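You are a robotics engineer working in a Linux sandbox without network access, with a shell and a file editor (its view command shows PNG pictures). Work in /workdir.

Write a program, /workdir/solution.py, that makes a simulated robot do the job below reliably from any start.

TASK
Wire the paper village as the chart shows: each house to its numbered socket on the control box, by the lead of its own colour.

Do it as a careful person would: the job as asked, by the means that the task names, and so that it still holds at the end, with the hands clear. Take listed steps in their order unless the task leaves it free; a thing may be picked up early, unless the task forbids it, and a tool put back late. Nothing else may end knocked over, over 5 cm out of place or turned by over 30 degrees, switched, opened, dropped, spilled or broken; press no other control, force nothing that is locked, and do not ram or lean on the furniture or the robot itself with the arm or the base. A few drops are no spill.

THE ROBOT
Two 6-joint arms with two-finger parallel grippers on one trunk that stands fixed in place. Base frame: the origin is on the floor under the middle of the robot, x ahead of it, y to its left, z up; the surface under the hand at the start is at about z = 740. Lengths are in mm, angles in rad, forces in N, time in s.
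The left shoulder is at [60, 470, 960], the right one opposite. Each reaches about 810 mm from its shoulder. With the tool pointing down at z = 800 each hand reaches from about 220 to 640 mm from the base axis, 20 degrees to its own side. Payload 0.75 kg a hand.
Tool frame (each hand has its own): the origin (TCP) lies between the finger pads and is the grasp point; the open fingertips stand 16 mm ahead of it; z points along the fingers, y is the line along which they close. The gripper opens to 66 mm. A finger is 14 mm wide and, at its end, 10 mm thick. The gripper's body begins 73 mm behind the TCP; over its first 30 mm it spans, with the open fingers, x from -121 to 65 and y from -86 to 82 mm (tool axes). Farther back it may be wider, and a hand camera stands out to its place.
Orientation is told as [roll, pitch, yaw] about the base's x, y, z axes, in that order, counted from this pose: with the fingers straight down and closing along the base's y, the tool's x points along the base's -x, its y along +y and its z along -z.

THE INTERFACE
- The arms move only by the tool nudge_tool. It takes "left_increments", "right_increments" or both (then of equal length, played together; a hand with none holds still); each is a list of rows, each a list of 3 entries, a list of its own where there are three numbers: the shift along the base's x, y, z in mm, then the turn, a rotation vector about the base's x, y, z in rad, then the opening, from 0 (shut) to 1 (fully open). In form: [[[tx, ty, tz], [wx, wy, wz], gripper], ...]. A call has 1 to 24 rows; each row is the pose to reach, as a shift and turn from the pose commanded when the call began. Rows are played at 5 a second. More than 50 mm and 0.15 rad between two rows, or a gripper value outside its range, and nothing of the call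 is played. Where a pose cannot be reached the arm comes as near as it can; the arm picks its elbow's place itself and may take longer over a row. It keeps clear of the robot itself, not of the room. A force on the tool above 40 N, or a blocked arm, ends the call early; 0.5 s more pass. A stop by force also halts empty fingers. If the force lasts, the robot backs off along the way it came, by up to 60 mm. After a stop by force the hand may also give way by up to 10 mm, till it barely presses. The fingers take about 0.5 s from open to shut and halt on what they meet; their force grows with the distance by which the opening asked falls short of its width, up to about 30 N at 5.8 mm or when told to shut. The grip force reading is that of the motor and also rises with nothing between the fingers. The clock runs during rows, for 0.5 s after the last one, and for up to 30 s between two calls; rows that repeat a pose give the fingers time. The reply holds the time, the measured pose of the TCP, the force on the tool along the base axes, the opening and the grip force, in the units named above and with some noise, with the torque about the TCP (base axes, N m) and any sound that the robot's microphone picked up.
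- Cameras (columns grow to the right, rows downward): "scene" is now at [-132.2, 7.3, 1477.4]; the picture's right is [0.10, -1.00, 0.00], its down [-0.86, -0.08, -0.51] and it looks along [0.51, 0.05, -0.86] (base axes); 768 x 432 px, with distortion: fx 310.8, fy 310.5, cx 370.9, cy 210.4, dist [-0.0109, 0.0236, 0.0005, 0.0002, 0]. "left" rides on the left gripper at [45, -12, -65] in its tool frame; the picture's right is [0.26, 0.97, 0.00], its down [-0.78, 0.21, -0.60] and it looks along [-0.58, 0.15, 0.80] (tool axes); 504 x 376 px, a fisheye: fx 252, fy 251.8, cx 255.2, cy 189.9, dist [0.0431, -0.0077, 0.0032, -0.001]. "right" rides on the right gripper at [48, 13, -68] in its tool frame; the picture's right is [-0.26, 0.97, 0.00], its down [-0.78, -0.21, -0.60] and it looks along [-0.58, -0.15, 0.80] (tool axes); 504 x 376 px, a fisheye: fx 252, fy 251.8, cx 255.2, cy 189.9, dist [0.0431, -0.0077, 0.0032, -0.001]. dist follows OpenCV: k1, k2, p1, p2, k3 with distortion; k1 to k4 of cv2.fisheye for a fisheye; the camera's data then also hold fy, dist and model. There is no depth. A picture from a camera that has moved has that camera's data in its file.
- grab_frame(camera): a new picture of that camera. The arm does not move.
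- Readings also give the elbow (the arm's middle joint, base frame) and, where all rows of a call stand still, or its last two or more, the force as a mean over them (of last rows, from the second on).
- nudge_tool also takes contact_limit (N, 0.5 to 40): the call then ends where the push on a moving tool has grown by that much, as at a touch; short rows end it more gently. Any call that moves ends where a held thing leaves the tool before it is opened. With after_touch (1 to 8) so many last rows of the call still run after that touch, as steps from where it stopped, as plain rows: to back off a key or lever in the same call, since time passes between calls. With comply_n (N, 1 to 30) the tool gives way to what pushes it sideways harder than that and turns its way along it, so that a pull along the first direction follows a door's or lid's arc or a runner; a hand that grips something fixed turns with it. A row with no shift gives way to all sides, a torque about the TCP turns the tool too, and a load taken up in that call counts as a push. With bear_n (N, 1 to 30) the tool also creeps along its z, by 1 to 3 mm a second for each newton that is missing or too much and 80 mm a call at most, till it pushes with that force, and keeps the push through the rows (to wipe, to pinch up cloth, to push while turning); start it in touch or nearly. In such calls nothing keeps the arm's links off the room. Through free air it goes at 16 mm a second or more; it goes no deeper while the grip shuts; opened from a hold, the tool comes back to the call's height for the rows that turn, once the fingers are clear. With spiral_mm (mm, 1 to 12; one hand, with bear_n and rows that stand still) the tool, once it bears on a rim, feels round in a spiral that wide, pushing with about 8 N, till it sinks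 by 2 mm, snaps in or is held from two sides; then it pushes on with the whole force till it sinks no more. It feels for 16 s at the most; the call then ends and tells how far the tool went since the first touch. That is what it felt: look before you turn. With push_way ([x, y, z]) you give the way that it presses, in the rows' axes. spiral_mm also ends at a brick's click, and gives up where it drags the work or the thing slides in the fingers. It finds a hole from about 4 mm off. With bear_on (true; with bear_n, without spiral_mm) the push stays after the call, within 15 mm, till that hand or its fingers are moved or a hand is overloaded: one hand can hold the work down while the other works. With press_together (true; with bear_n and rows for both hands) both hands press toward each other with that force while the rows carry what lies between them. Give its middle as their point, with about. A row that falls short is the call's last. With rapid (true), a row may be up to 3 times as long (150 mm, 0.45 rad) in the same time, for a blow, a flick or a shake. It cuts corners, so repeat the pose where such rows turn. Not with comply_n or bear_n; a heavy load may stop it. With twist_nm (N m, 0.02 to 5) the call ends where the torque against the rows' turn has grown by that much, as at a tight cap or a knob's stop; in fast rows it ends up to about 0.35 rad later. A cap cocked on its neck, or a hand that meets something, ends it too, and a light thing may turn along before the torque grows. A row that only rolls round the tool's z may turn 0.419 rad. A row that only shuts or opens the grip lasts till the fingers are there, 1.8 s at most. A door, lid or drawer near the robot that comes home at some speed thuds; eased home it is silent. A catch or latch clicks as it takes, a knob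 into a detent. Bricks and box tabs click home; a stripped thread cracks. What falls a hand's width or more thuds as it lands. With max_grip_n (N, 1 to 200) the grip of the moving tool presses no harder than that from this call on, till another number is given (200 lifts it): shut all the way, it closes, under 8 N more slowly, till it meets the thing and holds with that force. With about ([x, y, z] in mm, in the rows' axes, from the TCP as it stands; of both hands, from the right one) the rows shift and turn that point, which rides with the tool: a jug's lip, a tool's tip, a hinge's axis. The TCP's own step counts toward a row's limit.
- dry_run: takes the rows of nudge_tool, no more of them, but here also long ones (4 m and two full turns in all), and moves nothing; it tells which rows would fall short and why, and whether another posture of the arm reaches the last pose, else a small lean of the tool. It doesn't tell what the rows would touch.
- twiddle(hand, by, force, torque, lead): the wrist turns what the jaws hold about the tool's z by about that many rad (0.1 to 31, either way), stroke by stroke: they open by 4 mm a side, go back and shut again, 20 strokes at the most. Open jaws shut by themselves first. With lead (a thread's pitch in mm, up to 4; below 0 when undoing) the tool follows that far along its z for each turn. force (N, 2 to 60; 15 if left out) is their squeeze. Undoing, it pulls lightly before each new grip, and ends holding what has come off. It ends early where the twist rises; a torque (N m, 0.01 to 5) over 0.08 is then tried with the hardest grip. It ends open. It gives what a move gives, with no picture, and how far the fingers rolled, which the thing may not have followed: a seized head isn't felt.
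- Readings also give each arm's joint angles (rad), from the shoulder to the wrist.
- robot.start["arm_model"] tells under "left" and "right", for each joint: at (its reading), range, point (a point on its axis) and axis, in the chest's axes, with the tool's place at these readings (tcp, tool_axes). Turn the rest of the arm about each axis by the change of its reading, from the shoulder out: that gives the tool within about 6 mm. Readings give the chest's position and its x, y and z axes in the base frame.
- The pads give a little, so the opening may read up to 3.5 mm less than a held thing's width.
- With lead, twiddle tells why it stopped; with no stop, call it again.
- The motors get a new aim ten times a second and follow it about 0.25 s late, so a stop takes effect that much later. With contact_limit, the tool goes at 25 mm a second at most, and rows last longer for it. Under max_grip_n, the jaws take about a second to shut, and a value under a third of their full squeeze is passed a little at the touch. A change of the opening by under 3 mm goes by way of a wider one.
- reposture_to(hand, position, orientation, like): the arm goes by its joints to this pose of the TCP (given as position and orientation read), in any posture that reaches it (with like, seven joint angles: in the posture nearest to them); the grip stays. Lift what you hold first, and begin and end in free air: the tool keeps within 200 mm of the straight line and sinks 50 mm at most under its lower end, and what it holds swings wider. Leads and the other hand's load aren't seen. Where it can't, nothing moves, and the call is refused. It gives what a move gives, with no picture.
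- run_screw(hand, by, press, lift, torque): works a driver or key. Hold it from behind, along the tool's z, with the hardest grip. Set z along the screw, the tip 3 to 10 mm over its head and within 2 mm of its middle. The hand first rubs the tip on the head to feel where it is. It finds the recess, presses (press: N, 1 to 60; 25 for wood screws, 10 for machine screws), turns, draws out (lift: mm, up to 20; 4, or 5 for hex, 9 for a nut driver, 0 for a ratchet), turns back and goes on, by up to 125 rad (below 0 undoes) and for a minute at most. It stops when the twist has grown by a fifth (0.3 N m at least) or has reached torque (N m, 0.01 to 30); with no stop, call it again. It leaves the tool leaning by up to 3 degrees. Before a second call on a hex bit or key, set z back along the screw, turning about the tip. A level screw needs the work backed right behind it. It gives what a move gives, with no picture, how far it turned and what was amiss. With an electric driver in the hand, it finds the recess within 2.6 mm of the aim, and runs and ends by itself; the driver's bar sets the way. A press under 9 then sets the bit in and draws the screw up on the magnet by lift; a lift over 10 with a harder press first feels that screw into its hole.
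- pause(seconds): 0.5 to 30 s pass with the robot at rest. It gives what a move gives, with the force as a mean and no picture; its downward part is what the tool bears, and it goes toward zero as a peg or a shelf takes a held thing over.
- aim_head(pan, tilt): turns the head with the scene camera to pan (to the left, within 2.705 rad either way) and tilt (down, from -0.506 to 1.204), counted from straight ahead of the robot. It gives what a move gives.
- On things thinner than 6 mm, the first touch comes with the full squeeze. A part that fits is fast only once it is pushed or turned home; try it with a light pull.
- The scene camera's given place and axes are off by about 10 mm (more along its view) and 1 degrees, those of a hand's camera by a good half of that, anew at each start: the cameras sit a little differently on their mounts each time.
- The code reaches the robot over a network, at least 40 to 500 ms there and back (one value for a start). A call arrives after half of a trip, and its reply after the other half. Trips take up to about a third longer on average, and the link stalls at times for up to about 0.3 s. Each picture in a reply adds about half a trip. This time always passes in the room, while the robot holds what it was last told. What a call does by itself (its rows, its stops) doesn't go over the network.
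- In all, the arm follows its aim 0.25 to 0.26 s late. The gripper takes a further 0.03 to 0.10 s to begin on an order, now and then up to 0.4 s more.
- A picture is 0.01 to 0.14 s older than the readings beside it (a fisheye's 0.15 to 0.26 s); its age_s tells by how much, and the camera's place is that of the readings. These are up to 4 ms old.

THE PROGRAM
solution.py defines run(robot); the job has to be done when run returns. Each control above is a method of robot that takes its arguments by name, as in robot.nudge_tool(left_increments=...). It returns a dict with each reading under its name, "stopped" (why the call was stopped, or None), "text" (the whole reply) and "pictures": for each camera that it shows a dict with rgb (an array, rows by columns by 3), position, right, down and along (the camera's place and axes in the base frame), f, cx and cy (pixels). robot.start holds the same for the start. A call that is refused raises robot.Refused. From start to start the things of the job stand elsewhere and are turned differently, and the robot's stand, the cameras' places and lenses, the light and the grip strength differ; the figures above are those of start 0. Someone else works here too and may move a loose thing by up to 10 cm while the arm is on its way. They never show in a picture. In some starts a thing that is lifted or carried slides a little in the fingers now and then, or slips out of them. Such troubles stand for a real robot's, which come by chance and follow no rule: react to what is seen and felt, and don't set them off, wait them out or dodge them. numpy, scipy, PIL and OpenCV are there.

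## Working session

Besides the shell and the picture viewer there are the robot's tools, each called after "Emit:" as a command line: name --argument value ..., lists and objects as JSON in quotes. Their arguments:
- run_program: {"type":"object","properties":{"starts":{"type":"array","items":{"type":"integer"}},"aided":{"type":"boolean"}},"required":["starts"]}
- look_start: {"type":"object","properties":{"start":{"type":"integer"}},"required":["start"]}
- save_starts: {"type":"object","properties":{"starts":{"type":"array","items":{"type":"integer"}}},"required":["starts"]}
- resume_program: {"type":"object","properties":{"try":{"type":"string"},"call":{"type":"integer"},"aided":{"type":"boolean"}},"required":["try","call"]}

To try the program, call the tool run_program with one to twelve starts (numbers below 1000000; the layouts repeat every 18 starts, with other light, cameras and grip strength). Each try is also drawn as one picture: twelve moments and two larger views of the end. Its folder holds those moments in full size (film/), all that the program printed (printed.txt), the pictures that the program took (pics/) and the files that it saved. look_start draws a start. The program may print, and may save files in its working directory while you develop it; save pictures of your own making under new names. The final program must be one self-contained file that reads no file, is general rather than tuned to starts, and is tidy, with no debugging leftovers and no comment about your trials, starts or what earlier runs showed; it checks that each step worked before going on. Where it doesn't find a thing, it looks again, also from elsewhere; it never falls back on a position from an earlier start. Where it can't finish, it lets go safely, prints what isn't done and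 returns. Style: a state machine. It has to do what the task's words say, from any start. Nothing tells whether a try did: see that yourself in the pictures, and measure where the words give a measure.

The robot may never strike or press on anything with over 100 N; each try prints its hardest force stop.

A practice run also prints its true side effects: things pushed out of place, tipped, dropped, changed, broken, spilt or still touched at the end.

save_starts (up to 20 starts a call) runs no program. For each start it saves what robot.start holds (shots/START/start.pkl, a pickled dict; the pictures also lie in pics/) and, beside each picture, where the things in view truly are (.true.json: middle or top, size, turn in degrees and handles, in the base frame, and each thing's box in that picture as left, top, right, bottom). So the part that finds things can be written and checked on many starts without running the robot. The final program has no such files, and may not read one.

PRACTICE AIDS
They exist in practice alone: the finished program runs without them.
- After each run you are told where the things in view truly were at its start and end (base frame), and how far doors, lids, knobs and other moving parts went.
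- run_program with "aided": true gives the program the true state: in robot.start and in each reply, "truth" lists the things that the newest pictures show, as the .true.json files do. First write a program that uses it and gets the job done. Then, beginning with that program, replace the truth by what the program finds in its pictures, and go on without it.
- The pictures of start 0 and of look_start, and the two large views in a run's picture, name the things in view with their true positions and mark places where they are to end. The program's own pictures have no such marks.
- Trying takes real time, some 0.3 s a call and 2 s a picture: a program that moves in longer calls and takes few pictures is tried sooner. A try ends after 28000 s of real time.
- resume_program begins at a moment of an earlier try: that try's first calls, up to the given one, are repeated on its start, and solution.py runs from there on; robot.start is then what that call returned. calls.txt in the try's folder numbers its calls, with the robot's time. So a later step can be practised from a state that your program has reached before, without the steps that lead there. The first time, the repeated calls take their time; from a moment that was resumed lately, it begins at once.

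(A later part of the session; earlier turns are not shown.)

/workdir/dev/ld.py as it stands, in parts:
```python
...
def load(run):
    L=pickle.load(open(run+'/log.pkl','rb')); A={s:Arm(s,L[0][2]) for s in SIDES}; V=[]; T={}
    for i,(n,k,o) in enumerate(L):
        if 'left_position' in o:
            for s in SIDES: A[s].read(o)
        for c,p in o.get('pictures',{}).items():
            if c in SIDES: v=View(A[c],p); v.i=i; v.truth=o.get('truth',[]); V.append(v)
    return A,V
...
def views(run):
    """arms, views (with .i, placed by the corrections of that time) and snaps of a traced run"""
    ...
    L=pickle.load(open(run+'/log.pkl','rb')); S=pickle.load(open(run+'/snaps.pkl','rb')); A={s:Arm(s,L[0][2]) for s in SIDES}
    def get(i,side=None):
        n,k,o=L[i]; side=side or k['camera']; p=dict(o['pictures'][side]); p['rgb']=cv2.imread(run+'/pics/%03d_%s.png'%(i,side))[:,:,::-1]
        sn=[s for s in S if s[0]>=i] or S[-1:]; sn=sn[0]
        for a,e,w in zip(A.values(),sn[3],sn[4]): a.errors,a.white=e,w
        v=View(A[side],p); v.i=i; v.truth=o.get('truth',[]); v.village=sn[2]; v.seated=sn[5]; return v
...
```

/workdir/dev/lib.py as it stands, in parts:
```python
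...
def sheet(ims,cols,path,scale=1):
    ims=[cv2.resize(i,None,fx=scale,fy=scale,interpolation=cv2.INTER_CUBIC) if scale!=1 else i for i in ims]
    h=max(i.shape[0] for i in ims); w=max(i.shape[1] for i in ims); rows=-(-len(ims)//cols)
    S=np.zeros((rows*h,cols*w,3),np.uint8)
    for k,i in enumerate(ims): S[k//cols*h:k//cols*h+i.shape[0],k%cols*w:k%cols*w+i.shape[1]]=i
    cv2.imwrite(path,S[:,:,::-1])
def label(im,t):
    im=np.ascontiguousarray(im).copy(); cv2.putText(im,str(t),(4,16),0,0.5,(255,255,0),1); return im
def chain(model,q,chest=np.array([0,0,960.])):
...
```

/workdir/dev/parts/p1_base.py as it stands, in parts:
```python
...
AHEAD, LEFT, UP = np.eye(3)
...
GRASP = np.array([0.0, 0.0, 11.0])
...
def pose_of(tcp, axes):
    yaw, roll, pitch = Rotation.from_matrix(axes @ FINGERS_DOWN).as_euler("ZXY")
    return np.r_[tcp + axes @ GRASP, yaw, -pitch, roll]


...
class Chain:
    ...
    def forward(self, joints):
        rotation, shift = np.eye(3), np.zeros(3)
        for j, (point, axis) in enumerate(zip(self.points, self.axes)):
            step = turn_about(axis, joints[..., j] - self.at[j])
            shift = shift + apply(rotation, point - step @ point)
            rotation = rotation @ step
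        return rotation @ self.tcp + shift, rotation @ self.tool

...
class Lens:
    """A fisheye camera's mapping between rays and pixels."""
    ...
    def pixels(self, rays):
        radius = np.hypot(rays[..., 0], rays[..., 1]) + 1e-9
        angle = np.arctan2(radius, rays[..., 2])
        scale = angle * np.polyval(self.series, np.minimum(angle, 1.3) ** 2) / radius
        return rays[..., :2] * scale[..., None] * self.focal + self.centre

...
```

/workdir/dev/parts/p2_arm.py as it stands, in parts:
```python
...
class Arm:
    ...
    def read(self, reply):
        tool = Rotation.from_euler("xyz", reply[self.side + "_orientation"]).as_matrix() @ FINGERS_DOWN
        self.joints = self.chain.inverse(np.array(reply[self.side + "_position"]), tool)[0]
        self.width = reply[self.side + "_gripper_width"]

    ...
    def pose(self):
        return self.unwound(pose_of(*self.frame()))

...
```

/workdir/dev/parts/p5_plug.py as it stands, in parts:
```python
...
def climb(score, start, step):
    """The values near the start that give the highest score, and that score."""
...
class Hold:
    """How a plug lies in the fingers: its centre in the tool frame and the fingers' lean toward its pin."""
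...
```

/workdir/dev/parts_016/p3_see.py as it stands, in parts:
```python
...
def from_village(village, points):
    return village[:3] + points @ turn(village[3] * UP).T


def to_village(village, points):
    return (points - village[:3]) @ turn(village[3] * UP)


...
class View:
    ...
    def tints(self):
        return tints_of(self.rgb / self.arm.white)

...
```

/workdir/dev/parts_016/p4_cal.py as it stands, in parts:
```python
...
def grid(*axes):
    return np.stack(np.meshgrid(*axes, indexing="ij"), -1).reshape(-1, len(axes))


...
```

```bash
cd /workdir/runs; cat > ../dev/brief.sh <<'E'
#!/bin/sh
# short form of a trace
grep -E "== (approach|tug|grasp|lay_down|recover|inspect|finish)|hold |press |seat |!!|stopp|pop" $1/trace.txt | grep -v houses: | cut -c1-${2:-150}
E
chmod +x ../dev/brief.sh; for s in 2 5 7 9 14; do echo "--- $s"; ../dev/brief.sh 017_start$s 125 | grep -v "== grasp"; done
```

```text
--- 2
21 t36 == tug right blue [418.7 -98.1] yaw 88 -> [260.  -38.3] stance [5. 0.] cost 0.4 cpu 20
31 t65 == approach left blue hole 6 [392.1 284.4 746.3] yaw 97 L0.66 stance [ 25. -15.] cost 43.6 cpu 27
40 t86    hold [ 2.6 -0.5 -2.5  9.7] lean 35 L0.68 holes [] (383,283,792|91) (346,-160,750|89)
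44 t94    hold [ 2.9 -0.3 -2.7 -2.8] lean 32 L0.61 holes [1, 6, 7, 8] (433,-113,767|99) (348,-158,750|89)
47 t100    press 3 gap 8.4 (0, 0)
50 t102    hold [ 3.5 -0.4 -3.  -0.7] lean 31 L0.62 holes [1, 6, 7, 8] (435,-111,769|97) (348,-158,750|89)
53 t107    press 3 gap 7.9 (0, 0)
56 t110    hold [ 5.  -0.5 -3.8  1.9] lean 33 L0.59 holes [1, 6, 7, 8] (436,-110,767|94) (348,-158,750|89)
59 t115    press 3 gap 6.8 (1.5, 1)
60 t118    press 12.0 gap -0.1 (1.5, 1)
63 t120    seat 6 blue L0.68 gap 0.0 (457,-111,774|91) (348,-158,750|89)
66 t125 == approach right blue hole 7 [ 346.1 -154.1  746.3] yaw -32 L0.65 stance [25.  0.] cost 26.3 cpu 36
74 t141    hold [ 3.6 -1.3 -1.7 -1.1] lean 24 L0.51 holes [] (457,-111,774|91) (345,-160,794|89)
77 t146    hold [ 3.1 -1.1 -1.4  1.5] lean 25 L0.52 holes [5] (457,-111,774|91) (428,-197,772|88)
80 t151    press 3 gap 5.3 (0, 0)
81 t154    press 12.0 gap -3.0 (0, 0)
84 t156    seat 7 blue L0.77 gap -1.0 (457,-111,774|91) (457,-200,775|87)
87 t160 == approach left red hole 0 [306.9 250.4 746.3] yaw 96 L0.67 stance [25.  0.] cost 31.7 cpu 42
95 t177    hold [ 7.5 -0.1 -0.2  5.2] lean 30 L0.63 holes [] (314,250,792|91) (348,-271,747|90)
98 t184    hold [ 7.  -0.1 -0.2 -0.6] lean 30 L0.57 holes [0, 1] (430,230,770|96) (358,-218,747|90)
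101 t188    press 3 gap 6.1 (0, 0)
102 t191    press 12.0 gap -1.2 (0, 0)
105 t194    seat 0 red L0.77 gap 1.5 (457,230,773|93) (358,-218,747|90)
108 t197 == approach right red hole 5 [ 357.2 -216.8  746.3] yaw -79 L0.60 stance [25.  0.] cost 29.7 cpu 48
115 t212    hold [ 5.8 -0.8 -3.1  9.3] lean 34 L0.49 holes [] (457,230,773|93) (357,-216,786|91)
118 t219    hold [ 4.2 -0.2 -4.  -7.1] lean 27 L0.55 holes [2, 3] (457,230,773|93) (430,-74,771|100)
121 t224    press 3 gap 6.1 (0, 0)
122 t227    press 12.0 gap -2.2 (0, 0)
125 t230    seat 5 red L0.85 gap -1.0 (457,230,773|93) (458,-76,774|90)
125 t230 !! cut [0, 5, 6, 7]
125 t230 !! rounds 5 t 230.0 cpu 50
--- 5
24 t44 == approach right blue hole 7 [ 434.1 -346.   746.3] yaw -87 L0.73 stance [25.  5.] cost 47.0 cpu 22
33 t64    hold [ 3.9  0.  -2.2  3.4] lean 28 L0.66 holes [] (455,181,747|90) (435,-337,792|90)
36 t72    hold [ 5.1 -0.1 -3.1 -1.5] lean 27 L0.65 holes [5, 6, 7, 8] (453,166,747|90) (481,-199,771|94)
39 t77    press 3 gap 4.5 (0, 0)
40 t80    press 12.0 gap -3.3 (0, 0)
43 t83    seat 7 blue L0.82 gap -0.5 (456,166,747|90) (508,-200,774|90)
46 t86 == tug right red [ 398.4 -230.1] yaw 339 -> [ 260.  -183.3] stance [5. 0.] cost 9.2 cpu 28
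56 t107 == approach left blue hole 6 [459.  163.9 746.3] yaw 76 L0.56 stance [ 25. -10.] cost 40.9 cpu 32
65 t126    hold [ 5.2 -0.1 -3.4  4.1] lean 29 L0.66 holes [] (447,174,789|91) (508,-200,774|90)
65 t126 == lay_down  cpu 34
72 t142 == approach right blue hole 6 [354.8 111.8 746.3] yaw 67 L0.66 stance [25.  0.] cost 18.9 cpu 40
80 t160    hold [ 5.6 -0.  -0.6  5.9] lean 31 L0.63 holes [] (353,116,786|89) (508,-200,774|90)
83 t167    hold [ 4.   0.1 -0.8 -2.4] lean 28 L0.71 holes [3, 4, 6, 8] (478,-112,771|96) (508,-200,774|90)
86 t172    press 3 gap 6.2 (0, 0)
87 t175    press 12.0 gap -1.6 (0, 0)
90 t178    seat 6 blue L0.83 gap -1.0 (508,-112,774|91) (508,-200,774|90)
93 t182 == approach right yellow hole 2 [ 375.6 -348.9  746.3] yaw -89 L0.68 stance [30.  0.] cost 34.5 cpu 47
102 t200    hold [ 4.5 -0.1 -2.1  1.3] lean 31 L0.73 holes [] (424,162,747|90) (378,-344,792|91)
105 t208    hold [ 4.1  0.1 -1.8  0.2] lean 32 L0.79 holes [1, 2] (420,143,747|90) (478,31,771|91)
108 t213    press 3 gap 5.4 (0, 0)
109 t216    press 12.0 gap -2.0 (0, 0)
112 t218    seat 2 yellow L0.88 gap -1.5 (421,143,747|90) (508,31,774|90)
115 t223 == approach left yellow hole 1 [422.6 137.4 746.3] yaw 75 L0.68 stance [25.  0.] cost 13.6 cpu 52
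119 t234 !! cut [2, 6, 7]
119 t234 !! rounds 6 t 234.0 cpu 54
--- 7
30 t55 == tug left blue [385.  118.5] yaw 277 -> [260.  177.5] stance [5. 0.] cost 19.1 cpu 26
50 t97 == approach right blue hole 7 [ 420.9 -191.5  746.3] yaw -65 L0.67 stance [30. 10.] cost 36.8 cpu 37
58 t116    hold [ 4.3  0.  -6.1  3.2] lean 33 L0.64 holes [] (332,236,750|97) (415,-196,788|90)
58 t116 == lay_down  cpu 39
74 t146 == approach right yellow hole 2 [ 411.8 -354.9  746.3] yaw -89 L0.69 stance [20. 15.] cost 43.1 cpu 50
83 t167    hold [ 4.   0.4 -3.8  6.4] lean 26 L0.79 holes [] (368,164,747|90) (398,-355,793|90)
87 t175    hold [ 4.1  0.6 -3.6 -1.8] lean 25 L0.70 holes [0, 1, 2, 7] (348,183,747|90) (434,81,769|96)
90 t180    press 3 gap 7.6 (0, 0)
91 t183    press 12.0 gap 1.0 (0, 0)
94 t187    seat 2 yellow L0.84 gap 0.5 (342,176,747|90) (457,82,773|93)
97 t192 == tug left green [265.9  27. ] yaw 261 -> [380.9  85.2] stance [5. 0.] cost 0.8 cpu 57
109 t221 == approach left yellow hole 1 [343.6 175.1 746.3] yaw 141 L0.56 stance [ 25. -10.] cost 27.7 cpu 61
112 t236 !! cut [2]
112 t236 !! rounds 5 t 236.0 cpu 62
--- 9
24 t43 == approach right blue hole 7 [ 389.5 -385.9  746.3] yaw -94 L0.66 stance [25. 10.] cost 32.0 cpu 18
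33 t67    hold [ 4.6 -0.  -3.4  3.7] lean 29 L0.69 holes [] (433,137,747|90) (385,-381,793|90)
37 t76    hold [ 4.8  0.2 -3.3  0. ] lean 29 L0.68 holes [5, 7, 9] (418,131,747|90) (431,-151,770|94)
40 t82    press 3 gap 6.3 (0, 0)
41 t84    press 12.0 gap -1.1 (0, 0)
44 t88    seat 7 blue L0.84 gap -0.5 (419,132,747|90) (458,-150,774|90)
47 t92 == approach right blue hole 6 [ 361.2 -178.2  746.3] yaw 51 L0.52 stance [20.  5.] cost 28.8 cpu 25
49 t101 !! blue lead: no plug where it can be picked up
52 t107 == approach right blue hole 6 [ 360.3 -178.1  746.3] yaw 49 L0.52 stance [20.  5.] cost 28.9 cpu 31
54 t118 !! blue lead: no plug where it can be picked up
57 t124 == tug right blue [429.6 -43.4] yaw 81 -> [277.  10.] stance [5. 0.] cost 0.3 cpu 36
69 t154 == approach left blue hole 6 [389.  125.8 746.3] yaw 20 L0.57 stance [25.  0.] cost 14.7 cpu 41
77 t171    hold [ 5.4  0.3 -2.  -0.4] lean 25 L0.61 holes [] (391,131,789|90) (458,-150,774|90)
80 t177    hold [ 4.8  0.  -1.6  0.6] lean 25 L0.64 holes [6] (430,-62,773|90) (458,-150,774|90)
83 t183    press 3 gap 6.0 (0, 0)
84 t186    press 12.0 gap -2.3 (0, 0)
87 t189    seat 6 blue L0.71 gap -0.5 (458,-61,774|90) (458,-150,774|90)
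90 t194 == approach left pink hole 4 [379.5 325.9 746.3] yaw 84 L0.60 stance [25.  0.] cost 38.3 cpu 48
98 t213    hold [ 3.4  0.1 -1.3  2. ] lean 27 L0.78 holes [] (373,328,792|90) (312,-189,747|90)
101 t220    hold [ 3.8  0.  -1.6 -2.1] lean 25 L0.73 holes [1, 4] (432,12,772|92) (312,-176,747|90)
104 t226    press 3 gap 6.1 (0, 0)
105 t229    press 12.0 gap -2.6 (0, 0)
108 t232    seat 4 pink L0.79 gap -0.5 (458,10,774|89) (314,-176,747|90)
108 t232 !! cut [4, 6, 7]
108 t232 !! rounds 6 t 231.6 cpu 50
--- 14
30 t55 == tug left yellow [389.1 219.7] yaw 272 -> [260.  279.1] stance [5. 0.] cost 16.6 cpu 23
44 t91 == approach right blue hole 7 [ 409.4 -321.1  746.3] yaw -87 L0.63 stance [20. 15.] cost 34.1 cpu 31
53 t113    hold [ 2.1  0.3 -4.4  7.1] lean 32 L0.69 holes [] (412,199,747|90) (399,-321,791|90)
57 t122    hold [ 3.2  0.3 -5.2 -1.5] lean 31 L0.65 holes [5, 6, 7, 8, 9] (407,184,747|90) (436,-153,768|98)
60 t127    press 3 gap 8.0 (0, 0)
63 t130    hold [ 3.8  0.2 -5.7  0.6] lean 31 L0.64 holes [5, 6, 7, 8, 9] (409,184,747|90) (433,-151,769|96)
66 t136    press 3 gap 7.9 (0, 0)
69 t139    hold [ 4.4  0.2 -6.1 -0.4] lean 31 L0.63 holes [5, 6, 7, 8, 9] (409,184,747|90) (433,-151,769|96)
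69 t139 !! blue lead: plug didn't go in
69 t139 == lay_down  cpu 35
79 t163 == approach right pink hole 9 [ 378.9 -416.5  746.3] yaw -94 L0.60 stance [25.  0.] cost 19.9 cpu 43
88 t185    hold [ 2.1  0.  -0.3  1.3] lean 26 L0.70 holes [] (329,101,747|90) (380,-414,792|90)
91 t192    hold [ 2.8  0.  -0.5  0. ] lean 26 L0.66 holes [9] (333,85,747|90) (432,-368,770|91)
94 t198    press 3 gap 4.8 (0, 0)
95 t201    press 12.0 gap -0.6 (0, 0)
98 t205    seat 9 pink L0.84 gap -1.5 (334,85,747|90) (458,-370,774|91)
101 t209 == approach left pink hole 4 [333.7  86.8 746.3] yaw 107 L0.59 stance [25.  0.] cost 28.2 cpu 50
112 t232    hold [ 5.2  0.1 -3.1  2.6] lean 28 L0.74 holes [] (337,86,791|90)
112 t232 !! cut [9]
112 t232 !! rounds 4 t 232.4 cpu 52
```

```bash
cd /workdir/runs; awk '$1>=41 && $1<=63' 017_start2/trace.txt | cut -c1-170; echo; awk '$1>=55 && $1<=69' 017_start14/trace.txt | cut -c1-170
```

```text
41 t90    l 13 [380.2  75.1 860.   45.8  30.2 -20.2] e [ 0.2  0.8 -4.8  0.2 -0.9  1. ] F [-2.7  6.2  1.1] w 11.6
42 t93    l 13 [ 419.8 -108.9  795.     0.4   34.7  -25. ] e [ 2.1  2.7 -7.5  0.1 -0.9  0.1] F [-3.3  6.3  2.6] w 11.6
42 t93 == insert  cpu 29
43 t94    l 3 [ 427.8 -108.8  772.     0.4   34.7  -25. ] e [-0.7  0.3 -0.4  0.2 -0.3 -0.2] F [-2.6  7.3  3.2] w 11.6
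44 t94    hold [ 2.9 -0.3 -2.7 -2.8] lean 32 L0.61 holes [1, 6, 7, 8] (433,-113,767|99) (348,-158,750|89)
45 t97    l 3 [ 434.  -108.5  775.2    0.5   31.9  -25. ] e [ 0.7  0.2 -1.8  0.2 -0.1  0.1] F [-6.1 10.3  2.1] w 11.6
46 t98    l 2 [ 440.  -108.5  775.2    0.5   31.9  -25. ] e [ 0.5 -0.4  0.4 -0.1  0.2  0.2] F [-3.3  3.6  1.7] w 11.6
47 t100    l 6 [ 446.5 -108.4  775.2    0.5   31.9  -25. ] e [-1.9 -0.3 -0.4 -0.2  0.  -0.2] F [-9.6 10.8  3.1] w 11.6
47 t100    press 3 gap 8.4 (0, 0)
48 t101    l 5 [ 421.  -108.6  775.2    0.5   31.9  -25. ] e [-2.1 -1.4 -4.8  0.2 -0.2  0.4] F [  5.9 -11.2  -4.3] w 11.6
49 t102    l 2 [ 427.  -108.6  772.2    0.5   31.9  -25. ] e [ 1.9  2.2  0.6  0.3 -0.1 -0.1] F [-2.8  4.4  0.7] w 11.6
50 t102    hold [ 3.5 -0.4 -3.  -0.7] lean 31 L0.62 holes [1, 6, 7, 8] (435,-111,769|97) (348,-158,750|89)
51 t104    l 2 [ 433.2 -108.   775.4    0.5   31.2  -25. ] e [-1.3 -2.1  3.3 -0.2  0.1 -0.3] F [-5.6 10.5  1.2] w 11.6
52 t105    l 3 [ 439.2 -107.9  775.4    0.5   31.2  -25. ] e [ 0.2  1.   0.2 -0.1  0.1  0.1] F [-7.  10.3  2.5] w 11.6
53 t107    l 6 [ 445.7 -107.9  775.4    0.5   31.2  -25. ] e [-1.4  0.1  0.8 -0.1 -0.3 -0.2] F [-9.5 11.1  3.2] w 11.6
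53 t107    press 3 gap 7.9 (0, 0)
54 t109    l 5 [ 420.2 -108.1  775.4    0.5   31.2  -25. ] e [-1.6 -0.9 -5.2 -0.   0.1  0.6] F [  5.3 -11.7  -4. ] w 11.6
55 t110    l 2 [ 426.2 -108.   772.4    0.5   31.2  -25. ] e [ 3.   2.8 -1.2  0.2  0.2 -0.1] F [ 0.  -0.8 -0.9] w 11.6
56 t110    hold [ 5.  -0.5 -3.8  1.9] lean 33 L0.59 holes [1, 6, 7, 8] (436,-110,767|94) (348,-158,750|89)
57 t112    l 3 [ 431.5 -106.2  777.3    0.5   33.2  -20. ] e [-3.  -2.7  5.6 -0.4  0.1 -0.3] F [-5.1 11.3  2.5] w 11.6
58 t113    l 3 [ 437.5 -106.1  777.3    0.5   33.2  -20. ] e [ 2.5  1.9 -0.   0.1  0.1  0.2] F [-6.1 11.4  2.8] w 11.6
59 t115    l 6 [ 444.  -106.1  777.3    0.5   33.2  -20. ] e [-0.3 -1.5 -0.5 -0.1 -0.   0.1] F [-7.   6.5  2.3] w 11.6
59 t115    press 3 gap 6.8 (1.5, 1)
60 t118    l 10 [ 450.5 -106.   777.3    0.5   33.2  -20. ] e [ 0.1 -1.3  1.7  0.5 -0.4 -0.4] F [-8.2 11.   3.2] w 11.6 heard: snap
60 t118    press 12.0 gap -0.1 (1.5, 1)
60 t118 == let_go  cpu 31
61 t119    l 2 [ 450.5 -106.   777.3    0.5   33.2  -20. ] e [ 4.9  0.3  1.6  0.6 -0.1 -0.3] F [-4.9  8.3  2.5] w 19.6
62 t120    l 4 [436.  -95.9 806.3   1.2  33.1 -20.3] e [-0.9 -1.4 -6.5 -0.5 -0.4  0.5] F [  6.4 -13.3  -2.9] w 19.6
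63 t120    seat 6 blue L0.68 gap 0.0 (457,-111,774|91) (348,-158,750|89)
63 t120 == look_over_table  cpu 31

55 t120    r 13 [ 422.1 -150.5  797.8   -0.5   32.1    0. ] e [-0.5 -1.  -1.4  0.1 -1.   0.6] F [1.1 0.9 3.3] w 11.6
55 t120 == insert  cpu 33
56 t122    r 3 [ 430.1 -150.5  774.8   -0.5   32.1    0. ] e [ 0.4 -2.2 -1.3  0.  -0.5 -0.3] F [-3.3 -4.2  3.3] w 11.6
57 t122    hold [ 3.2  0.3 -5.2 -1.5] lean 31 L0.65 holes [5, 6, 7, 8, 9] (407,184,747|90) (436,-153,768|98)
58 t124    r 2 [ 435.5 -152.   778.7   -0.5   30.6    0. ] e [-0.2  0.1  0.1 -0.1  0.4  0.1] F [-3.8 -4.3  2.3] w 11.6
59 t125    r 2 [ 441.5 -152.1  778.7   -0.5   30.6    0. ] e [-0.4 -0.  -0.4  0.1 -0.1 -0.1] F [-3.3 -4.3  2.1] w 11.6
60 t127    r 6 [ 448.  -152.1  778.7   -0.5   30.6    0. ] e [-1.5  1.  -0.4 -0.1 -0.3  0.3] F [-10.   -5.5   3.6] w 11.6
60 t127    press 3 gap 8.0 (0, 0)
61 t129    r 5 [ 422.5 -151.9  778.7   -0.5   30.6    0. ] e [ 0.9 -0.4  1.4  0.1  0.5 -0.1] F [ 4.3  5.1 -3.6] w 11.6
62 t130    r 2 [ 428.5 -151.9  775.7   -0.5   30.6    0. ] e [-1.2 -0.7  0.1 -0.1 -0.1 -0.1] F [-4.5 -4.1  1.3] w 11.6
63 t130    hold [ 3.8  0.2 -5.7  0.6] lean 31 L0.64 holes [5, 6, 7, 8, 9] (409,184,747|90) (433,-151,769|96)
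64 t132    r 3 [ 435.4 -151.7  779.1   -0.5   31.3    0. ] e [ 0.9 -0.2  0.  -0.  -0.3 -0.3] F [-3.9 -4.3  0.7] w 11.6
65 t133    r 2 [ 441.4 -151.7  779.1   -0.5   31.3    0. ] e [ 0.   0.8 -0.1  0.2  0.1  0.1] F [-3.5 -4.1  1.9] w 11.6
66 t136    r 6 [ 447.9 -151.8  779.1   -0.5   31.3    0. ] e [-1.4  0.  -0.4  0.2  0.1 -0.1] F [-8.2 -4.3  2.8] w 11.6
66 t136    press 3 gap 7.9 (0, 0)
67 t137    r 5 [ 422.4 -151.6  779.1   -0.5   31.3    0. ] e [-0.   0.5 -0.2 -0.1  0.1  0.3] F [ 5.1  4.4 -4.3] w 11.6
68 t139    r 2 [ 428.4 -151.6  776.1   -0.5   31.3    0. ] e [-0.4 -0.7  0.1 -0.4 -0.1 -0.2] F [-3.3 -4.4  2.1] w 11.6
69 t139    hold [ 4.4  0.2 -6.1 -0.4] lean 31 L0.63 holes [5, 6, 7, 8, 9] (409,184,747|90) (433,-151,769|96)
69 t139 !! blue lead: plug didn't go in
69 t139 == lay_down  cpu 35
```

```bash
cd /workdir/dev; cat > t12.py <<'E'
from ld import *
import re
ims=[]
for run in sys.argv[1:]:
    A,get,L,S=views(run)
    for l in open('/workdir/runs/'+run+'/trace.txt'):
        if ' hold ' in l and 'holes []' not in l:
            i=int(l.split()[0]); v=get(i)
            m=re.search(r'hold \[(.*?)\] lean (-?\d+)',l); off=np.array(m[1].split(),float); lean=np.radians(float(m[2])-off[3])
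            tcp,tool=v.arm.chain.forward(v.joints+v.arm.errors[:6])
            t=min([t for t in v.truth if 'plug' in t['name']],key=lambda t:np.linalg.norm(np.array(t['centre'])-tcp))
            c=t['name'].split()[0]; h=Hold(v,c,lean)
            ce=tcp+tool@h.centre; ax=tool@np.array([-np.cos(h.lean),0,np.sin(h.lean)])
            print(run,i,c,'off',h.offsets*[1,1,1,57.3],'est-true',ce-t['centre'],'est tilt %.1f'%np.degrees(np.arccos(ax[2])),'true',t['tilt'],{k:t[k] for k in t if k not in('name','box','centre','tilt')} if len(ims)==0 else '')
            px=v.pixels(ce).astype(int); im=np.ascontiguousarray(v.rgb[max(0,px[1]-60):px[1]+50,px[0]-55:px[0]+55].astype(np.uint8))
            im=cv2.resize(im,(275,275),interpolation=cv2.INTER_CUBIC); ims.append(label(im,'%s %d t%d'%(run[9:],i,t['tilt'])))
sheet(ims[:24],6,'v/h.png')
E
python t12.py 017_start{0,2,5,7,9,14}; sed -n 56,70p lib.py
```

```text
017_start0 41 blue off [-1.1  0.9 -0.2 -3.7] est-true [ 1.9  2.3 -1.3] est tilt 86.1 true 91 {'size': [13.0, 13.0, 44.0], 'yaw': 91.0, 'foot_top_z': [762.0, 782.0]}
def pics(run):
    L=pickle.load(open(run+'/log.pkl','rb')); out=[]; last=L[0][2]
    for i,(n,k,o) in enumerate(L):
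        if 'left_position' in o: last=o
        for c,p in o.get('pictures',{}).items(): out.append((i,c,p,last,o.get('truth')))
    return out
def sheet(ims,cols,path,scale=1):
    ims=[cv2.resize(i,None,fx=scale,fy=scale,interpolation=cv2.INTER_CUBIC) if scale!=1 else i for i in ims]
    h=max(i.shape[0] for i in ims); w=max(i.shape[1] for i in ims); rows=-(-len(ims)//cols)
    S=np.zeros((rows*h,cols*w,3),np.uint8)
    for k,i in enumerate(ims): S[k//cols*h:k//cols*h+i.shape[0],k%cols*w:k%cols*w+i.shape[1]]=i
    cv2.imwrite(path,S[:,:,::-1])
def label(im,t):
    im=np.ascontiguousarray(im).copy(); cv2.putText(im,str(t),(4,16),0,0.5,(255,255,0),1); return im
def chain(model,q,chest=np.array([0,0,960.])):[ WARN:0@1.207] global loadsave.cpp:275 findDecoder imread_('/workdir/runs/017_start0/pics/065_right.png'): can't open/read file: check file path/integrity
Traceback (most recent call last):
  File "/workdir/dev/t12.py", line 8, in <module>
    i=int(l.split()[0]); v=get(i)
                           ~~~^^^
  File "/workdir/dev/ld.py", line 19, in get
    n,k,o=L[i]; side=side or k['camera']; p=dict(o['pictures'][side]); p['rgb']=cv2.imread(run+'/pics/%03d_%s.png'%(i,side))[:,:,::-1]
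                                                                                ~~~~~~~~~~~~~~~~~~~~~~~~~~~~~~~~~~~~~~~~~~~~^^^^^^^^^^
TypeError: 'NoneType' object is not subscriptable
```

```bash
cd /workdir/runs; ls 017_start0/pics | tr '\n' ' '; sed -n 36,46p 017_start0/calls.txt | cut -c1-150
```

```text
000_left.json 000_left.png 000_right.json 000_right.png 000_scene.json 000_scene.png 002_left.json 002_left.png 003_right.json 003_right.png 006_left.json 006_left.png 007_right.json 007_right.png 010_left.json 010_left.png 011_right.json 011_right.png 014_left.json 014_left.png 015_right.json 015_right.png 017_left.json 017_left.png 018_right.json 018_right.png 022_left.json 022_left.png 023_right.json 023_right.png 026_left.json 026_left.png 027_right.json 027_right.png 030_right.json 030_right.png 040_left.json 040_left.png 041_right.json 041_right.png 044_right.json 044_right.png 050_right.json 050_right.png 054_right.json 054_right.png 063_right.json 063_right.png 065_left.json 065_left.png 066_right.json 066_right.png 071_right.json 071_right.png 080_right.json 080_right.png 084_right.json 084_right.png 092_left.json 092_left.png 093_right.json 093_right.png 097_right.json 097_right.png 106_right.json 106_right.png 109_right.json 109_right.png 117_right.json 117_right.png 120_left.json 120_left.png 121_right.json 121_right.png 123_right.json 123_right.png 132_left.json 132_left.png 133_right.json 133_right.png 136_left.json 136_left.png 36 84.0 s nudge_tool
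37 85.8 s nudge_tool
38 86.0 s grab_frame
39 90.6 s nudge_tool
40 92.0 s nudge_tool
41 92.4 s grab_frame
42 94.1 s nudge_tool
43 95.3 s nudge_tool
44 97.5 s nudge_tool
45 100.3 s nudge_tool
46 101.7 s nudge_tool
```

```bash
cd /workdir/dev; python - <<'E'
s=open('ld.py').read()
s=s.replace("""    def get(i,side=None):""","""    F=dict(zip([i for i,l in enumerate(L) if l[0]=='grab_frame'],[f for f in sorted(glob.glob(run+'/pics/*.png')) if '/000_' not in f]))
    def get(i,side=None):""").replace("cv2.imread(run+'/pics/%03d_%s.png'%(i,side))","cv2.imread(F[i] if i else run+'/pics/000_%s.png'%side)")
open('ld.py','w').write(s)
E
python t12.py 017_start{0,2,5,7,9,14}
```

```text
017_start0 41 blue off [ 2.5 -0.1 -1.4 -0.4] est-true [ 5.4  1.3 -2.4] est tilt 89.4 true 91 {'size': [13.0, 13.0, 44.0], 'yaw': 91.0, 'foot_top_z': [762.0, 782.0]}
017_start0 65 blue off [ 0.2  0.3 -6.4 -1.7] est-true [ 1.2  1.3 -1.1] est tilt 87.7 true 97 
017_start0 86 blue off [ 1.3  0.4 -4.8  0.9] est-true [-0.  1.  0.] est tilt 90.4 true 97 
017_start2 44 blue off [ 3.2 -0.3 -2.9 -3. ] est-true [-3.8  3.3  0.7] est tilt 87.7 true 99 
017_start2 50 blue off [ 3.9 -0.4 -3.2 -0.9] est-true [-2.7  3.4  0.1] est tilt 89.1 true 97 
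017_start2 56 blue off [ 2.2 -0.6 -2.6  3.4] est-true [-5.2  3.3  1.4] est tilt 92.7 true 94 
017_start2 77 blue off [ 3.2 -1.1 -1.4  1.9] est-true [ 2.1  1.4 -3.5] est tilt 91.6 true 88 
017_start2 98 red off [ 7.2 -0.  -0.4 -1.3] est-true [-2.6  2.4 -0.9] est tilt 89.1 true 96 
017_start2 118 red off [ 4.9 -0.7 -4.9 -8. ] est-true [ 1.   1.6 -2.2] est tilt 81.8 true 100 
017_start5 36 blue off [ 4.8 -0.  -2.9 -1.3] est-true [-0.9 -6.4 -1.5] est tilt 88.6 true 94 
017_start5 83 blue off [ 4.   0.1 -0.8 -1.9] est-true [-0.5 -6.6 -0.9] est tilt 87.7 true 96 
017_start5 105 yellow off [ 4.1  0.1 -1.8 -0.2] est-true [ 1.7 -6.8 -1.9] est tilt 90.9 true 91 
017_start7 87 yellow off [ 4.2  0.6 -3.7 -2. ] est-true [-0.5 -0.7  1.3] est tilt 88.5 true 96 
017_start9 37 blue off [ 4.9  0.2 -3.4 -0.4] est-true [ 2.1 -3.6 -0.5] est tilt 90.1 true 94 
017_start9 80 blue off [ 4.8  0.  -1.6  0.9] est-true [ 4.8 -3.1 -2.4] est tilt 90.8 true 90 
017_start9 101 pink off [ 3.4 -0.1 -1.3 -1.9] est-true [ 5.8 -3.8 -1.8] est tilt 88.1 true 92 
017_start14 57 blue off [ 3.   0.4 -5.1 -1.7] est-true [-2.3 -0.8  1.2] est tilt 89.1 true 98 
017_start14 63 blue off [ 3.6  0.3 -5.6  1.1] est-true [-1.4 -1.   0.8] est tilt 90.9 true 96 
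017_start14 69 blue off [ 4.5  0.2 -6.2 -0.9] est-true [-0.4 -1.4  0.6] est tilt 89.5 true 96 
017_start14 91 pink off [ 2.8  0.  -0.5  0.2] est-true [-1.4 -2.3  0.1] est tilt 90.2 true 91 
```

View /workdir/dev/v/h.png

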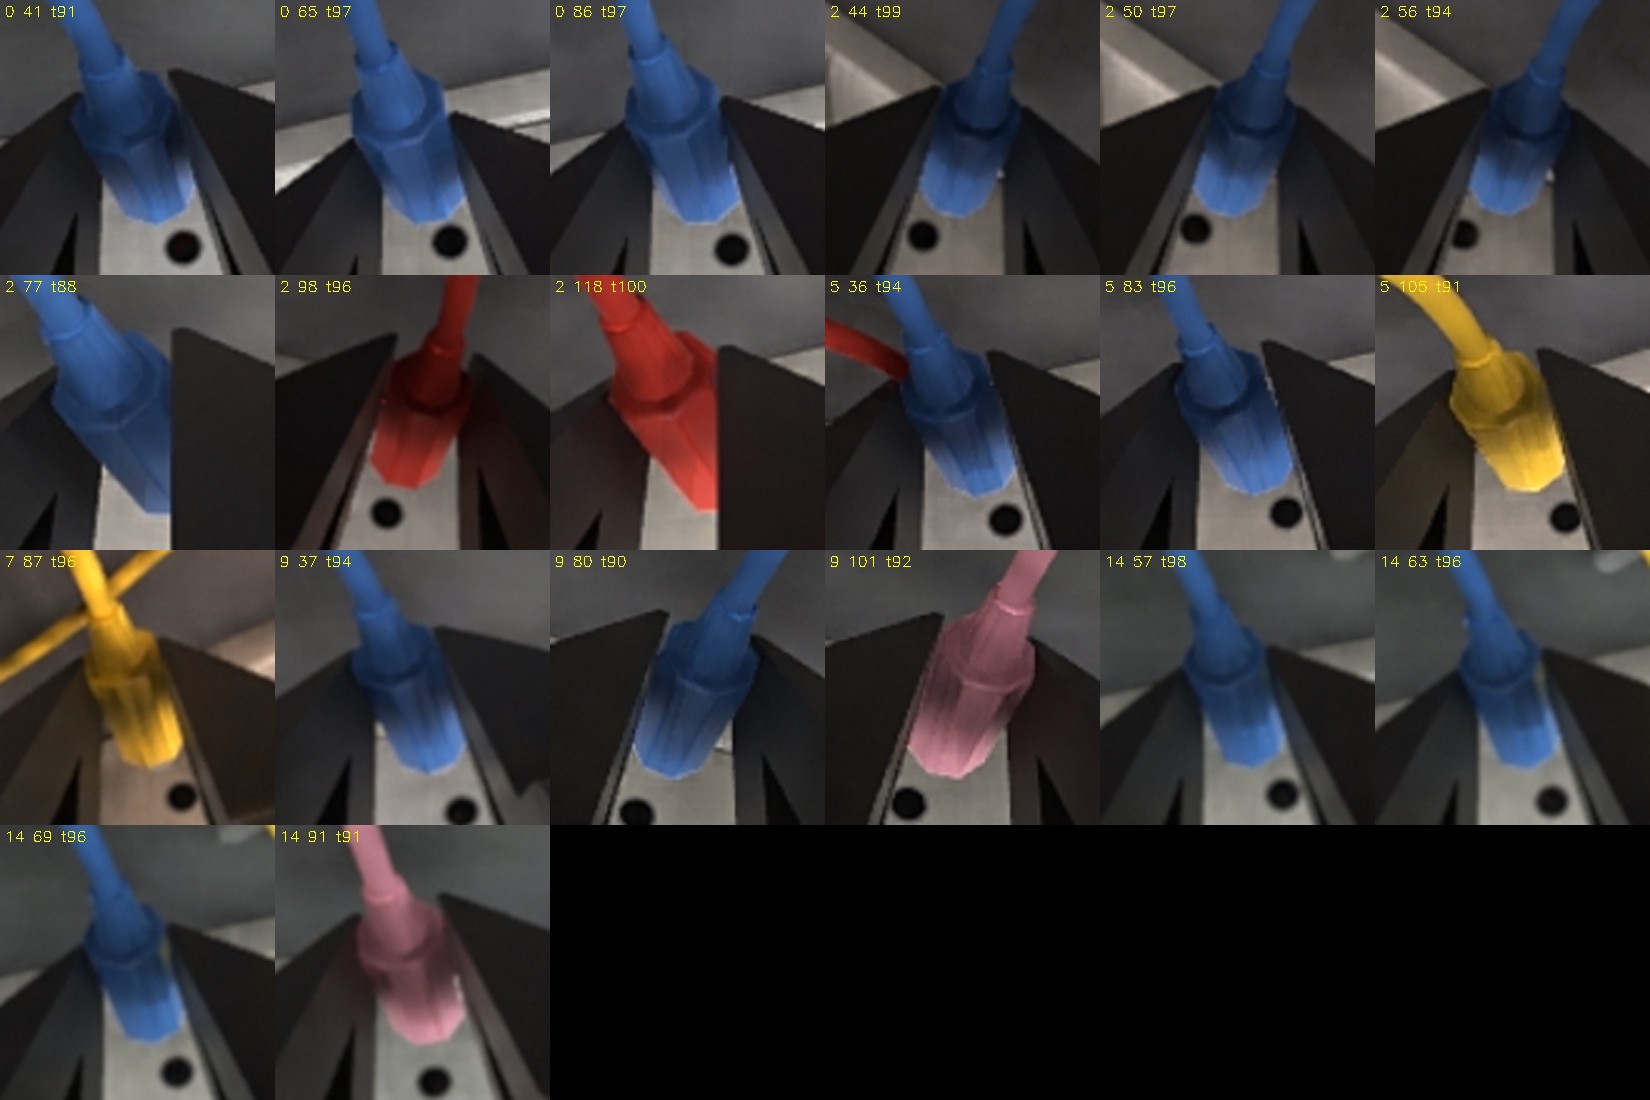

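```bash
cd /workdir/dev; cat > t13.py <<'E'
from ld import *
import re
D=[]
for run in sys.argv[1:]:
    A,get,L,S=views(run)
    T=L[0][2]['truth']
    for l in open('/workdir/runs/'+run+'/trace.txt'):
        if ' hold ' in l:
            i=int(l.split()[0])
            if L[i][0]!='grab_frame': continue
            v=get(i)
            tcp,tool=v.arm.chain.forward(v.joints+v.arm.errors[:6])
            t=min([t for t in v.truth if 'plug' in t['name']],key=lambda t:np.linalg.norm(np.array(t['centre'])-tcp))
            if np.linalg.norm(np.array(t['centre'])-tcp)>30: continue
            c=t['name'].split()[0]; pose=pose_of(tcp,tool)
            lean=pose[4]-np.radians(t['tilt']-90)/np.cos(pose[5])
            vt=np.array([470 if v.village[0]<495 else 520,[10,-40,-90][np.abs(np.array([10,-40,-90])-v.village[1]).argmin()],740,0.])
            ce=from_village(v.village,to_village(vt,np.array(t['centre'],float)))
            class W: pass
            w=dict(run=run,i=i,c=c,lean=lean,centre=(ce-tcp)@tool,tint=v.tints[c].astype(np.float16),place=(v.place-tcp)@tool,axes=tool.T@v.axes,lens=v.arm.lens.__dict__,near='holes []' not in l,rgb=v.rgb.astype(np.uint8))
            D.append(w)
pickle.dump(D,open('hold.pkl','wb')); print(len(D))
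E
python t13.py 017_start{0,2,5,7,9,14} 016_start{0,9}; cat > t14.py <<'E'
from ld import *
D=pickle.load(open('hold.pkl','rb'))
class V:
    def __init__(s,d):
        s.lens=Lens.__new__(Lens); s.lens.__dict__=d['lens']; s.place,s.axes=d['place'],d['axes']; s.tints={d['c']:d['tint'].astype(np.float32)}
    def pixels(s,p): return s.lens.pixels((p-s.place)@s.axes)
across=np.array([0,1.,0])
def fit(d,spread,like=plug_likeness):
    v=V(d); lean=d['lean']
    def place(values):
        along, aside, up, tilt = values.T[..., None]
        axes = np.cos(lean + tilt) * [-1, 0, 0] + np.sin(lean + tilt) * UP
        return GRASP + along * axes + aside * across + up * np.cross(axes, across), axes
    def score(values):
        c,a=place(values); return like(v,d['c'],c,a)-0.005*(((values-[3,0,-2,0])/spread)**2).sum(1)
    g=grid(np.arange(-6,14,2),[0],[-6,-3,0,3],np.radians([-8,0,8]))
    o,l=climb(score,g[score(g).argmax()],[1,.5,1,.06]); c,a=place(o[None])
    at=np.array([-np.cos(lean),0,np.sin(lean)]); e=c[0]+22*a[0]-d['centre']-22*at
    return [np.degrees(o[3]),e@at,e[1],e@np.cross(at,across),l]
if __name__=='__main__':
  near=np.array([d['near'] for d in D])
  for PLUG_RADIUS,PLUG_HALF in product((6.0,6.4,6.8),(11,12)):
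    for sp in (.2,.04):
        R=np.array([fit(d,np.array([10,1,2.5,sp])) for d in D]); R[:,4]*=100
        print(PLUG_RADIUS,PLUG_HALF,sp,'tilt %.1f +- %.1f'%(R[:,0].mean(),R[:,0].std()),'tip',R[near,1:].mean(0),R[near,1:].std(0))
E
python t14.py
```

```text
107
6.0 11 0.2 tilt 2.5 +- 3.5 tip [ 2.2  0.1 -2.6 67.6] [1.6 0.5 1.  6.8]
6.0 11 0.04 tilt 0.9 +- 1.0 tip [ 2.8  0.1 -2.5 67.2] [1.3 0.5 0.9 7.1]
6.0 12 0.2 tilt 2.5 +- 3.5 tip [ 2.2  0.1 -2.6 67.6] [1.6 0.5 1.  6.8]
6.0 12 0.04 tilt 0.9 +- 1.0 tip [ 2.8  0.1 -2.5 67.2] [1.3 0.5 0.9 7.1]
6.4 11 0.2 tilt 2.5 +- 3.5 tip [ 2.2  0.1 -2.6 67.6] [1.6 0.5 1.  6.8]
6.4 11 0.04 tilt 0.9 +- 1.0 tip [ 2.8  0.1 -2.5 67.2] [1.3 0.5 0.9 7.1]
6.4 12 0.2 tilt 2.5 +- 3.5 tip [ 2.2  0.1 -2.6 67.6] [1.6 0.5 1.  6.8]
6.4 12 0.04 tilt 0.9 +- 1.0 tip [ 2.8  0.1 -2.5 67.2] [1.3 0.5 0.9 7.1]
6.8 11 0.2 tilt 2.5 +- 3.5 tip [ 2.2  0.1 -2.6 67.6] [1.6 0.5 1.  6.8]
6.8 11 0.04 tilt 0.9 +- 1.0 tip [ 2.8  0.1 -2.5 67.2] [1.3 0.5 0.9 7.1]
6.8 12 0.2 tilt 2.5 +- 3.5 tip [ 2.2  0.1 -2.6 67.6] [1.6 0.5 1.  6.8]
6.8 12 0.04 tilt 0.9 +- 1.0 tip [ 2.8  0.1 -2.5 67.2] [1.3 0.5 0.9 7.1]
```

```bash
cd /workdir/dev; sed -i 's/^from ld import \*/from ld import *\nimport ld/; s/  for PLUG_RADIUS,PLUG_HALF in product((6.0,6.4,6.8),(11,12)):/  for PLUG_RADIUS,PLUG_HALF in product((6.0,6.4,6.8),(11,12)):\n    ld.PLUG_RADIUS,ld.PLUG_HALF=PLUG_RADIUS,PLUG_HALF/' t14.py; python t14.py; cat > t15.py <<'E'
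from t14 import *
ims=[]
for d in D[::5][:18]:
    v=V(d); a=np.array([-np.cos(d['lean']),0,np.sin(d['lean'])]); u=np.cross(a,across); c=d['centre']-u*1.0
    px=v.pixels(c).astype(int); x0,y0=px[0]-50,max(0,px[1]-55)
    im=cv2.resize(d['rgb'][y0:y0+100,x0:x0+100],None,fx=3,fy=3,interpolation=cv2.INTER_CUBIC)
    th=np.linspace(0,6.28,24)[:,None]
    for e,r in((12,6.4),(-12,6.4),(22,2),(-22,3)):
        for p in v.pixels(c+e*a+r*(np.cos(th)*u+np.sin(th)*across)): cv2.circle(im,tuple(((p-[x0,y0]+.5)*3).astype(int)),1,(0,255,0),-1)
    ims.append(label(im,'%s %d'%(d['run'],d['i'])))
sheet(ims,6,'v/h.png')
E
python t15.py
```

```text
6.0 11 0.2 tilt -0.8 +- 3.4 tip [-0.6  0.2  0.7 69.1] [1.6 0.4 1.2 6.3]
6.0 11 0.04 tilt -0.2 +- 1.0 tip [-1.   0.2  0.6 68.7] [1.5 0.4 1.1 6.6]
6.0 12 0.2 tilt 1.8 +- 3.0 tip [ 0.3  0.1 -0.9 68.6] [1.7 0.5 1.1 6.5]
6.0 12 0.04 tilt 0.7 +- 1.0 tip [ 0.7  0.1 -0.9 68.3] [1.4 0.5 1.  6.7]
6.4 11 0.2 tilt -0.0 +- 3.4 tip [ 1.4  0.1 -1.  68.1] [1.6 0.4 1.1 6.6]
6.4 11 0.04 tilt 0.1 +- 1.1 tip [ 1.2  0.1 -1.1 67.8] [1.4 0.4 1.  6.9]
6.4 12 0.2 tilt 2.5 +- 3.5 tip [ 2.2  0.1 -2.6 67.6] [1.6 0.5 1.  6.8]
6.4 12 0.04 tilt 0.9 +- 1.0 tip [ 2.8  0.1 -2.5 67.2] [1.3 0.5 0.9 7.1]
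6.8 11 0.2 tilt 0.7 +- 3.6 tip [ 3.4  0.1 -2.7 66.1] [1.8 0.6 1.1 7. ]
6.8 11 0.04 tilt 0.2 +- 0.8 tip [ 3.3  0.1 -2.6 65.7] [1.3 0.6 0.9 7.5]
6.8 12 0.2 tilt 3.4 +- 3.7 tip [ 4.   0.1 -4.3 65.7] [1.8 0.6 1.1 7.2]
6.8 12 0.04 tilt 1.0 +- 1.0 tip [ 4.8  0.  -4.  64.9] [1.7 0.8 1.1 7.8]
```

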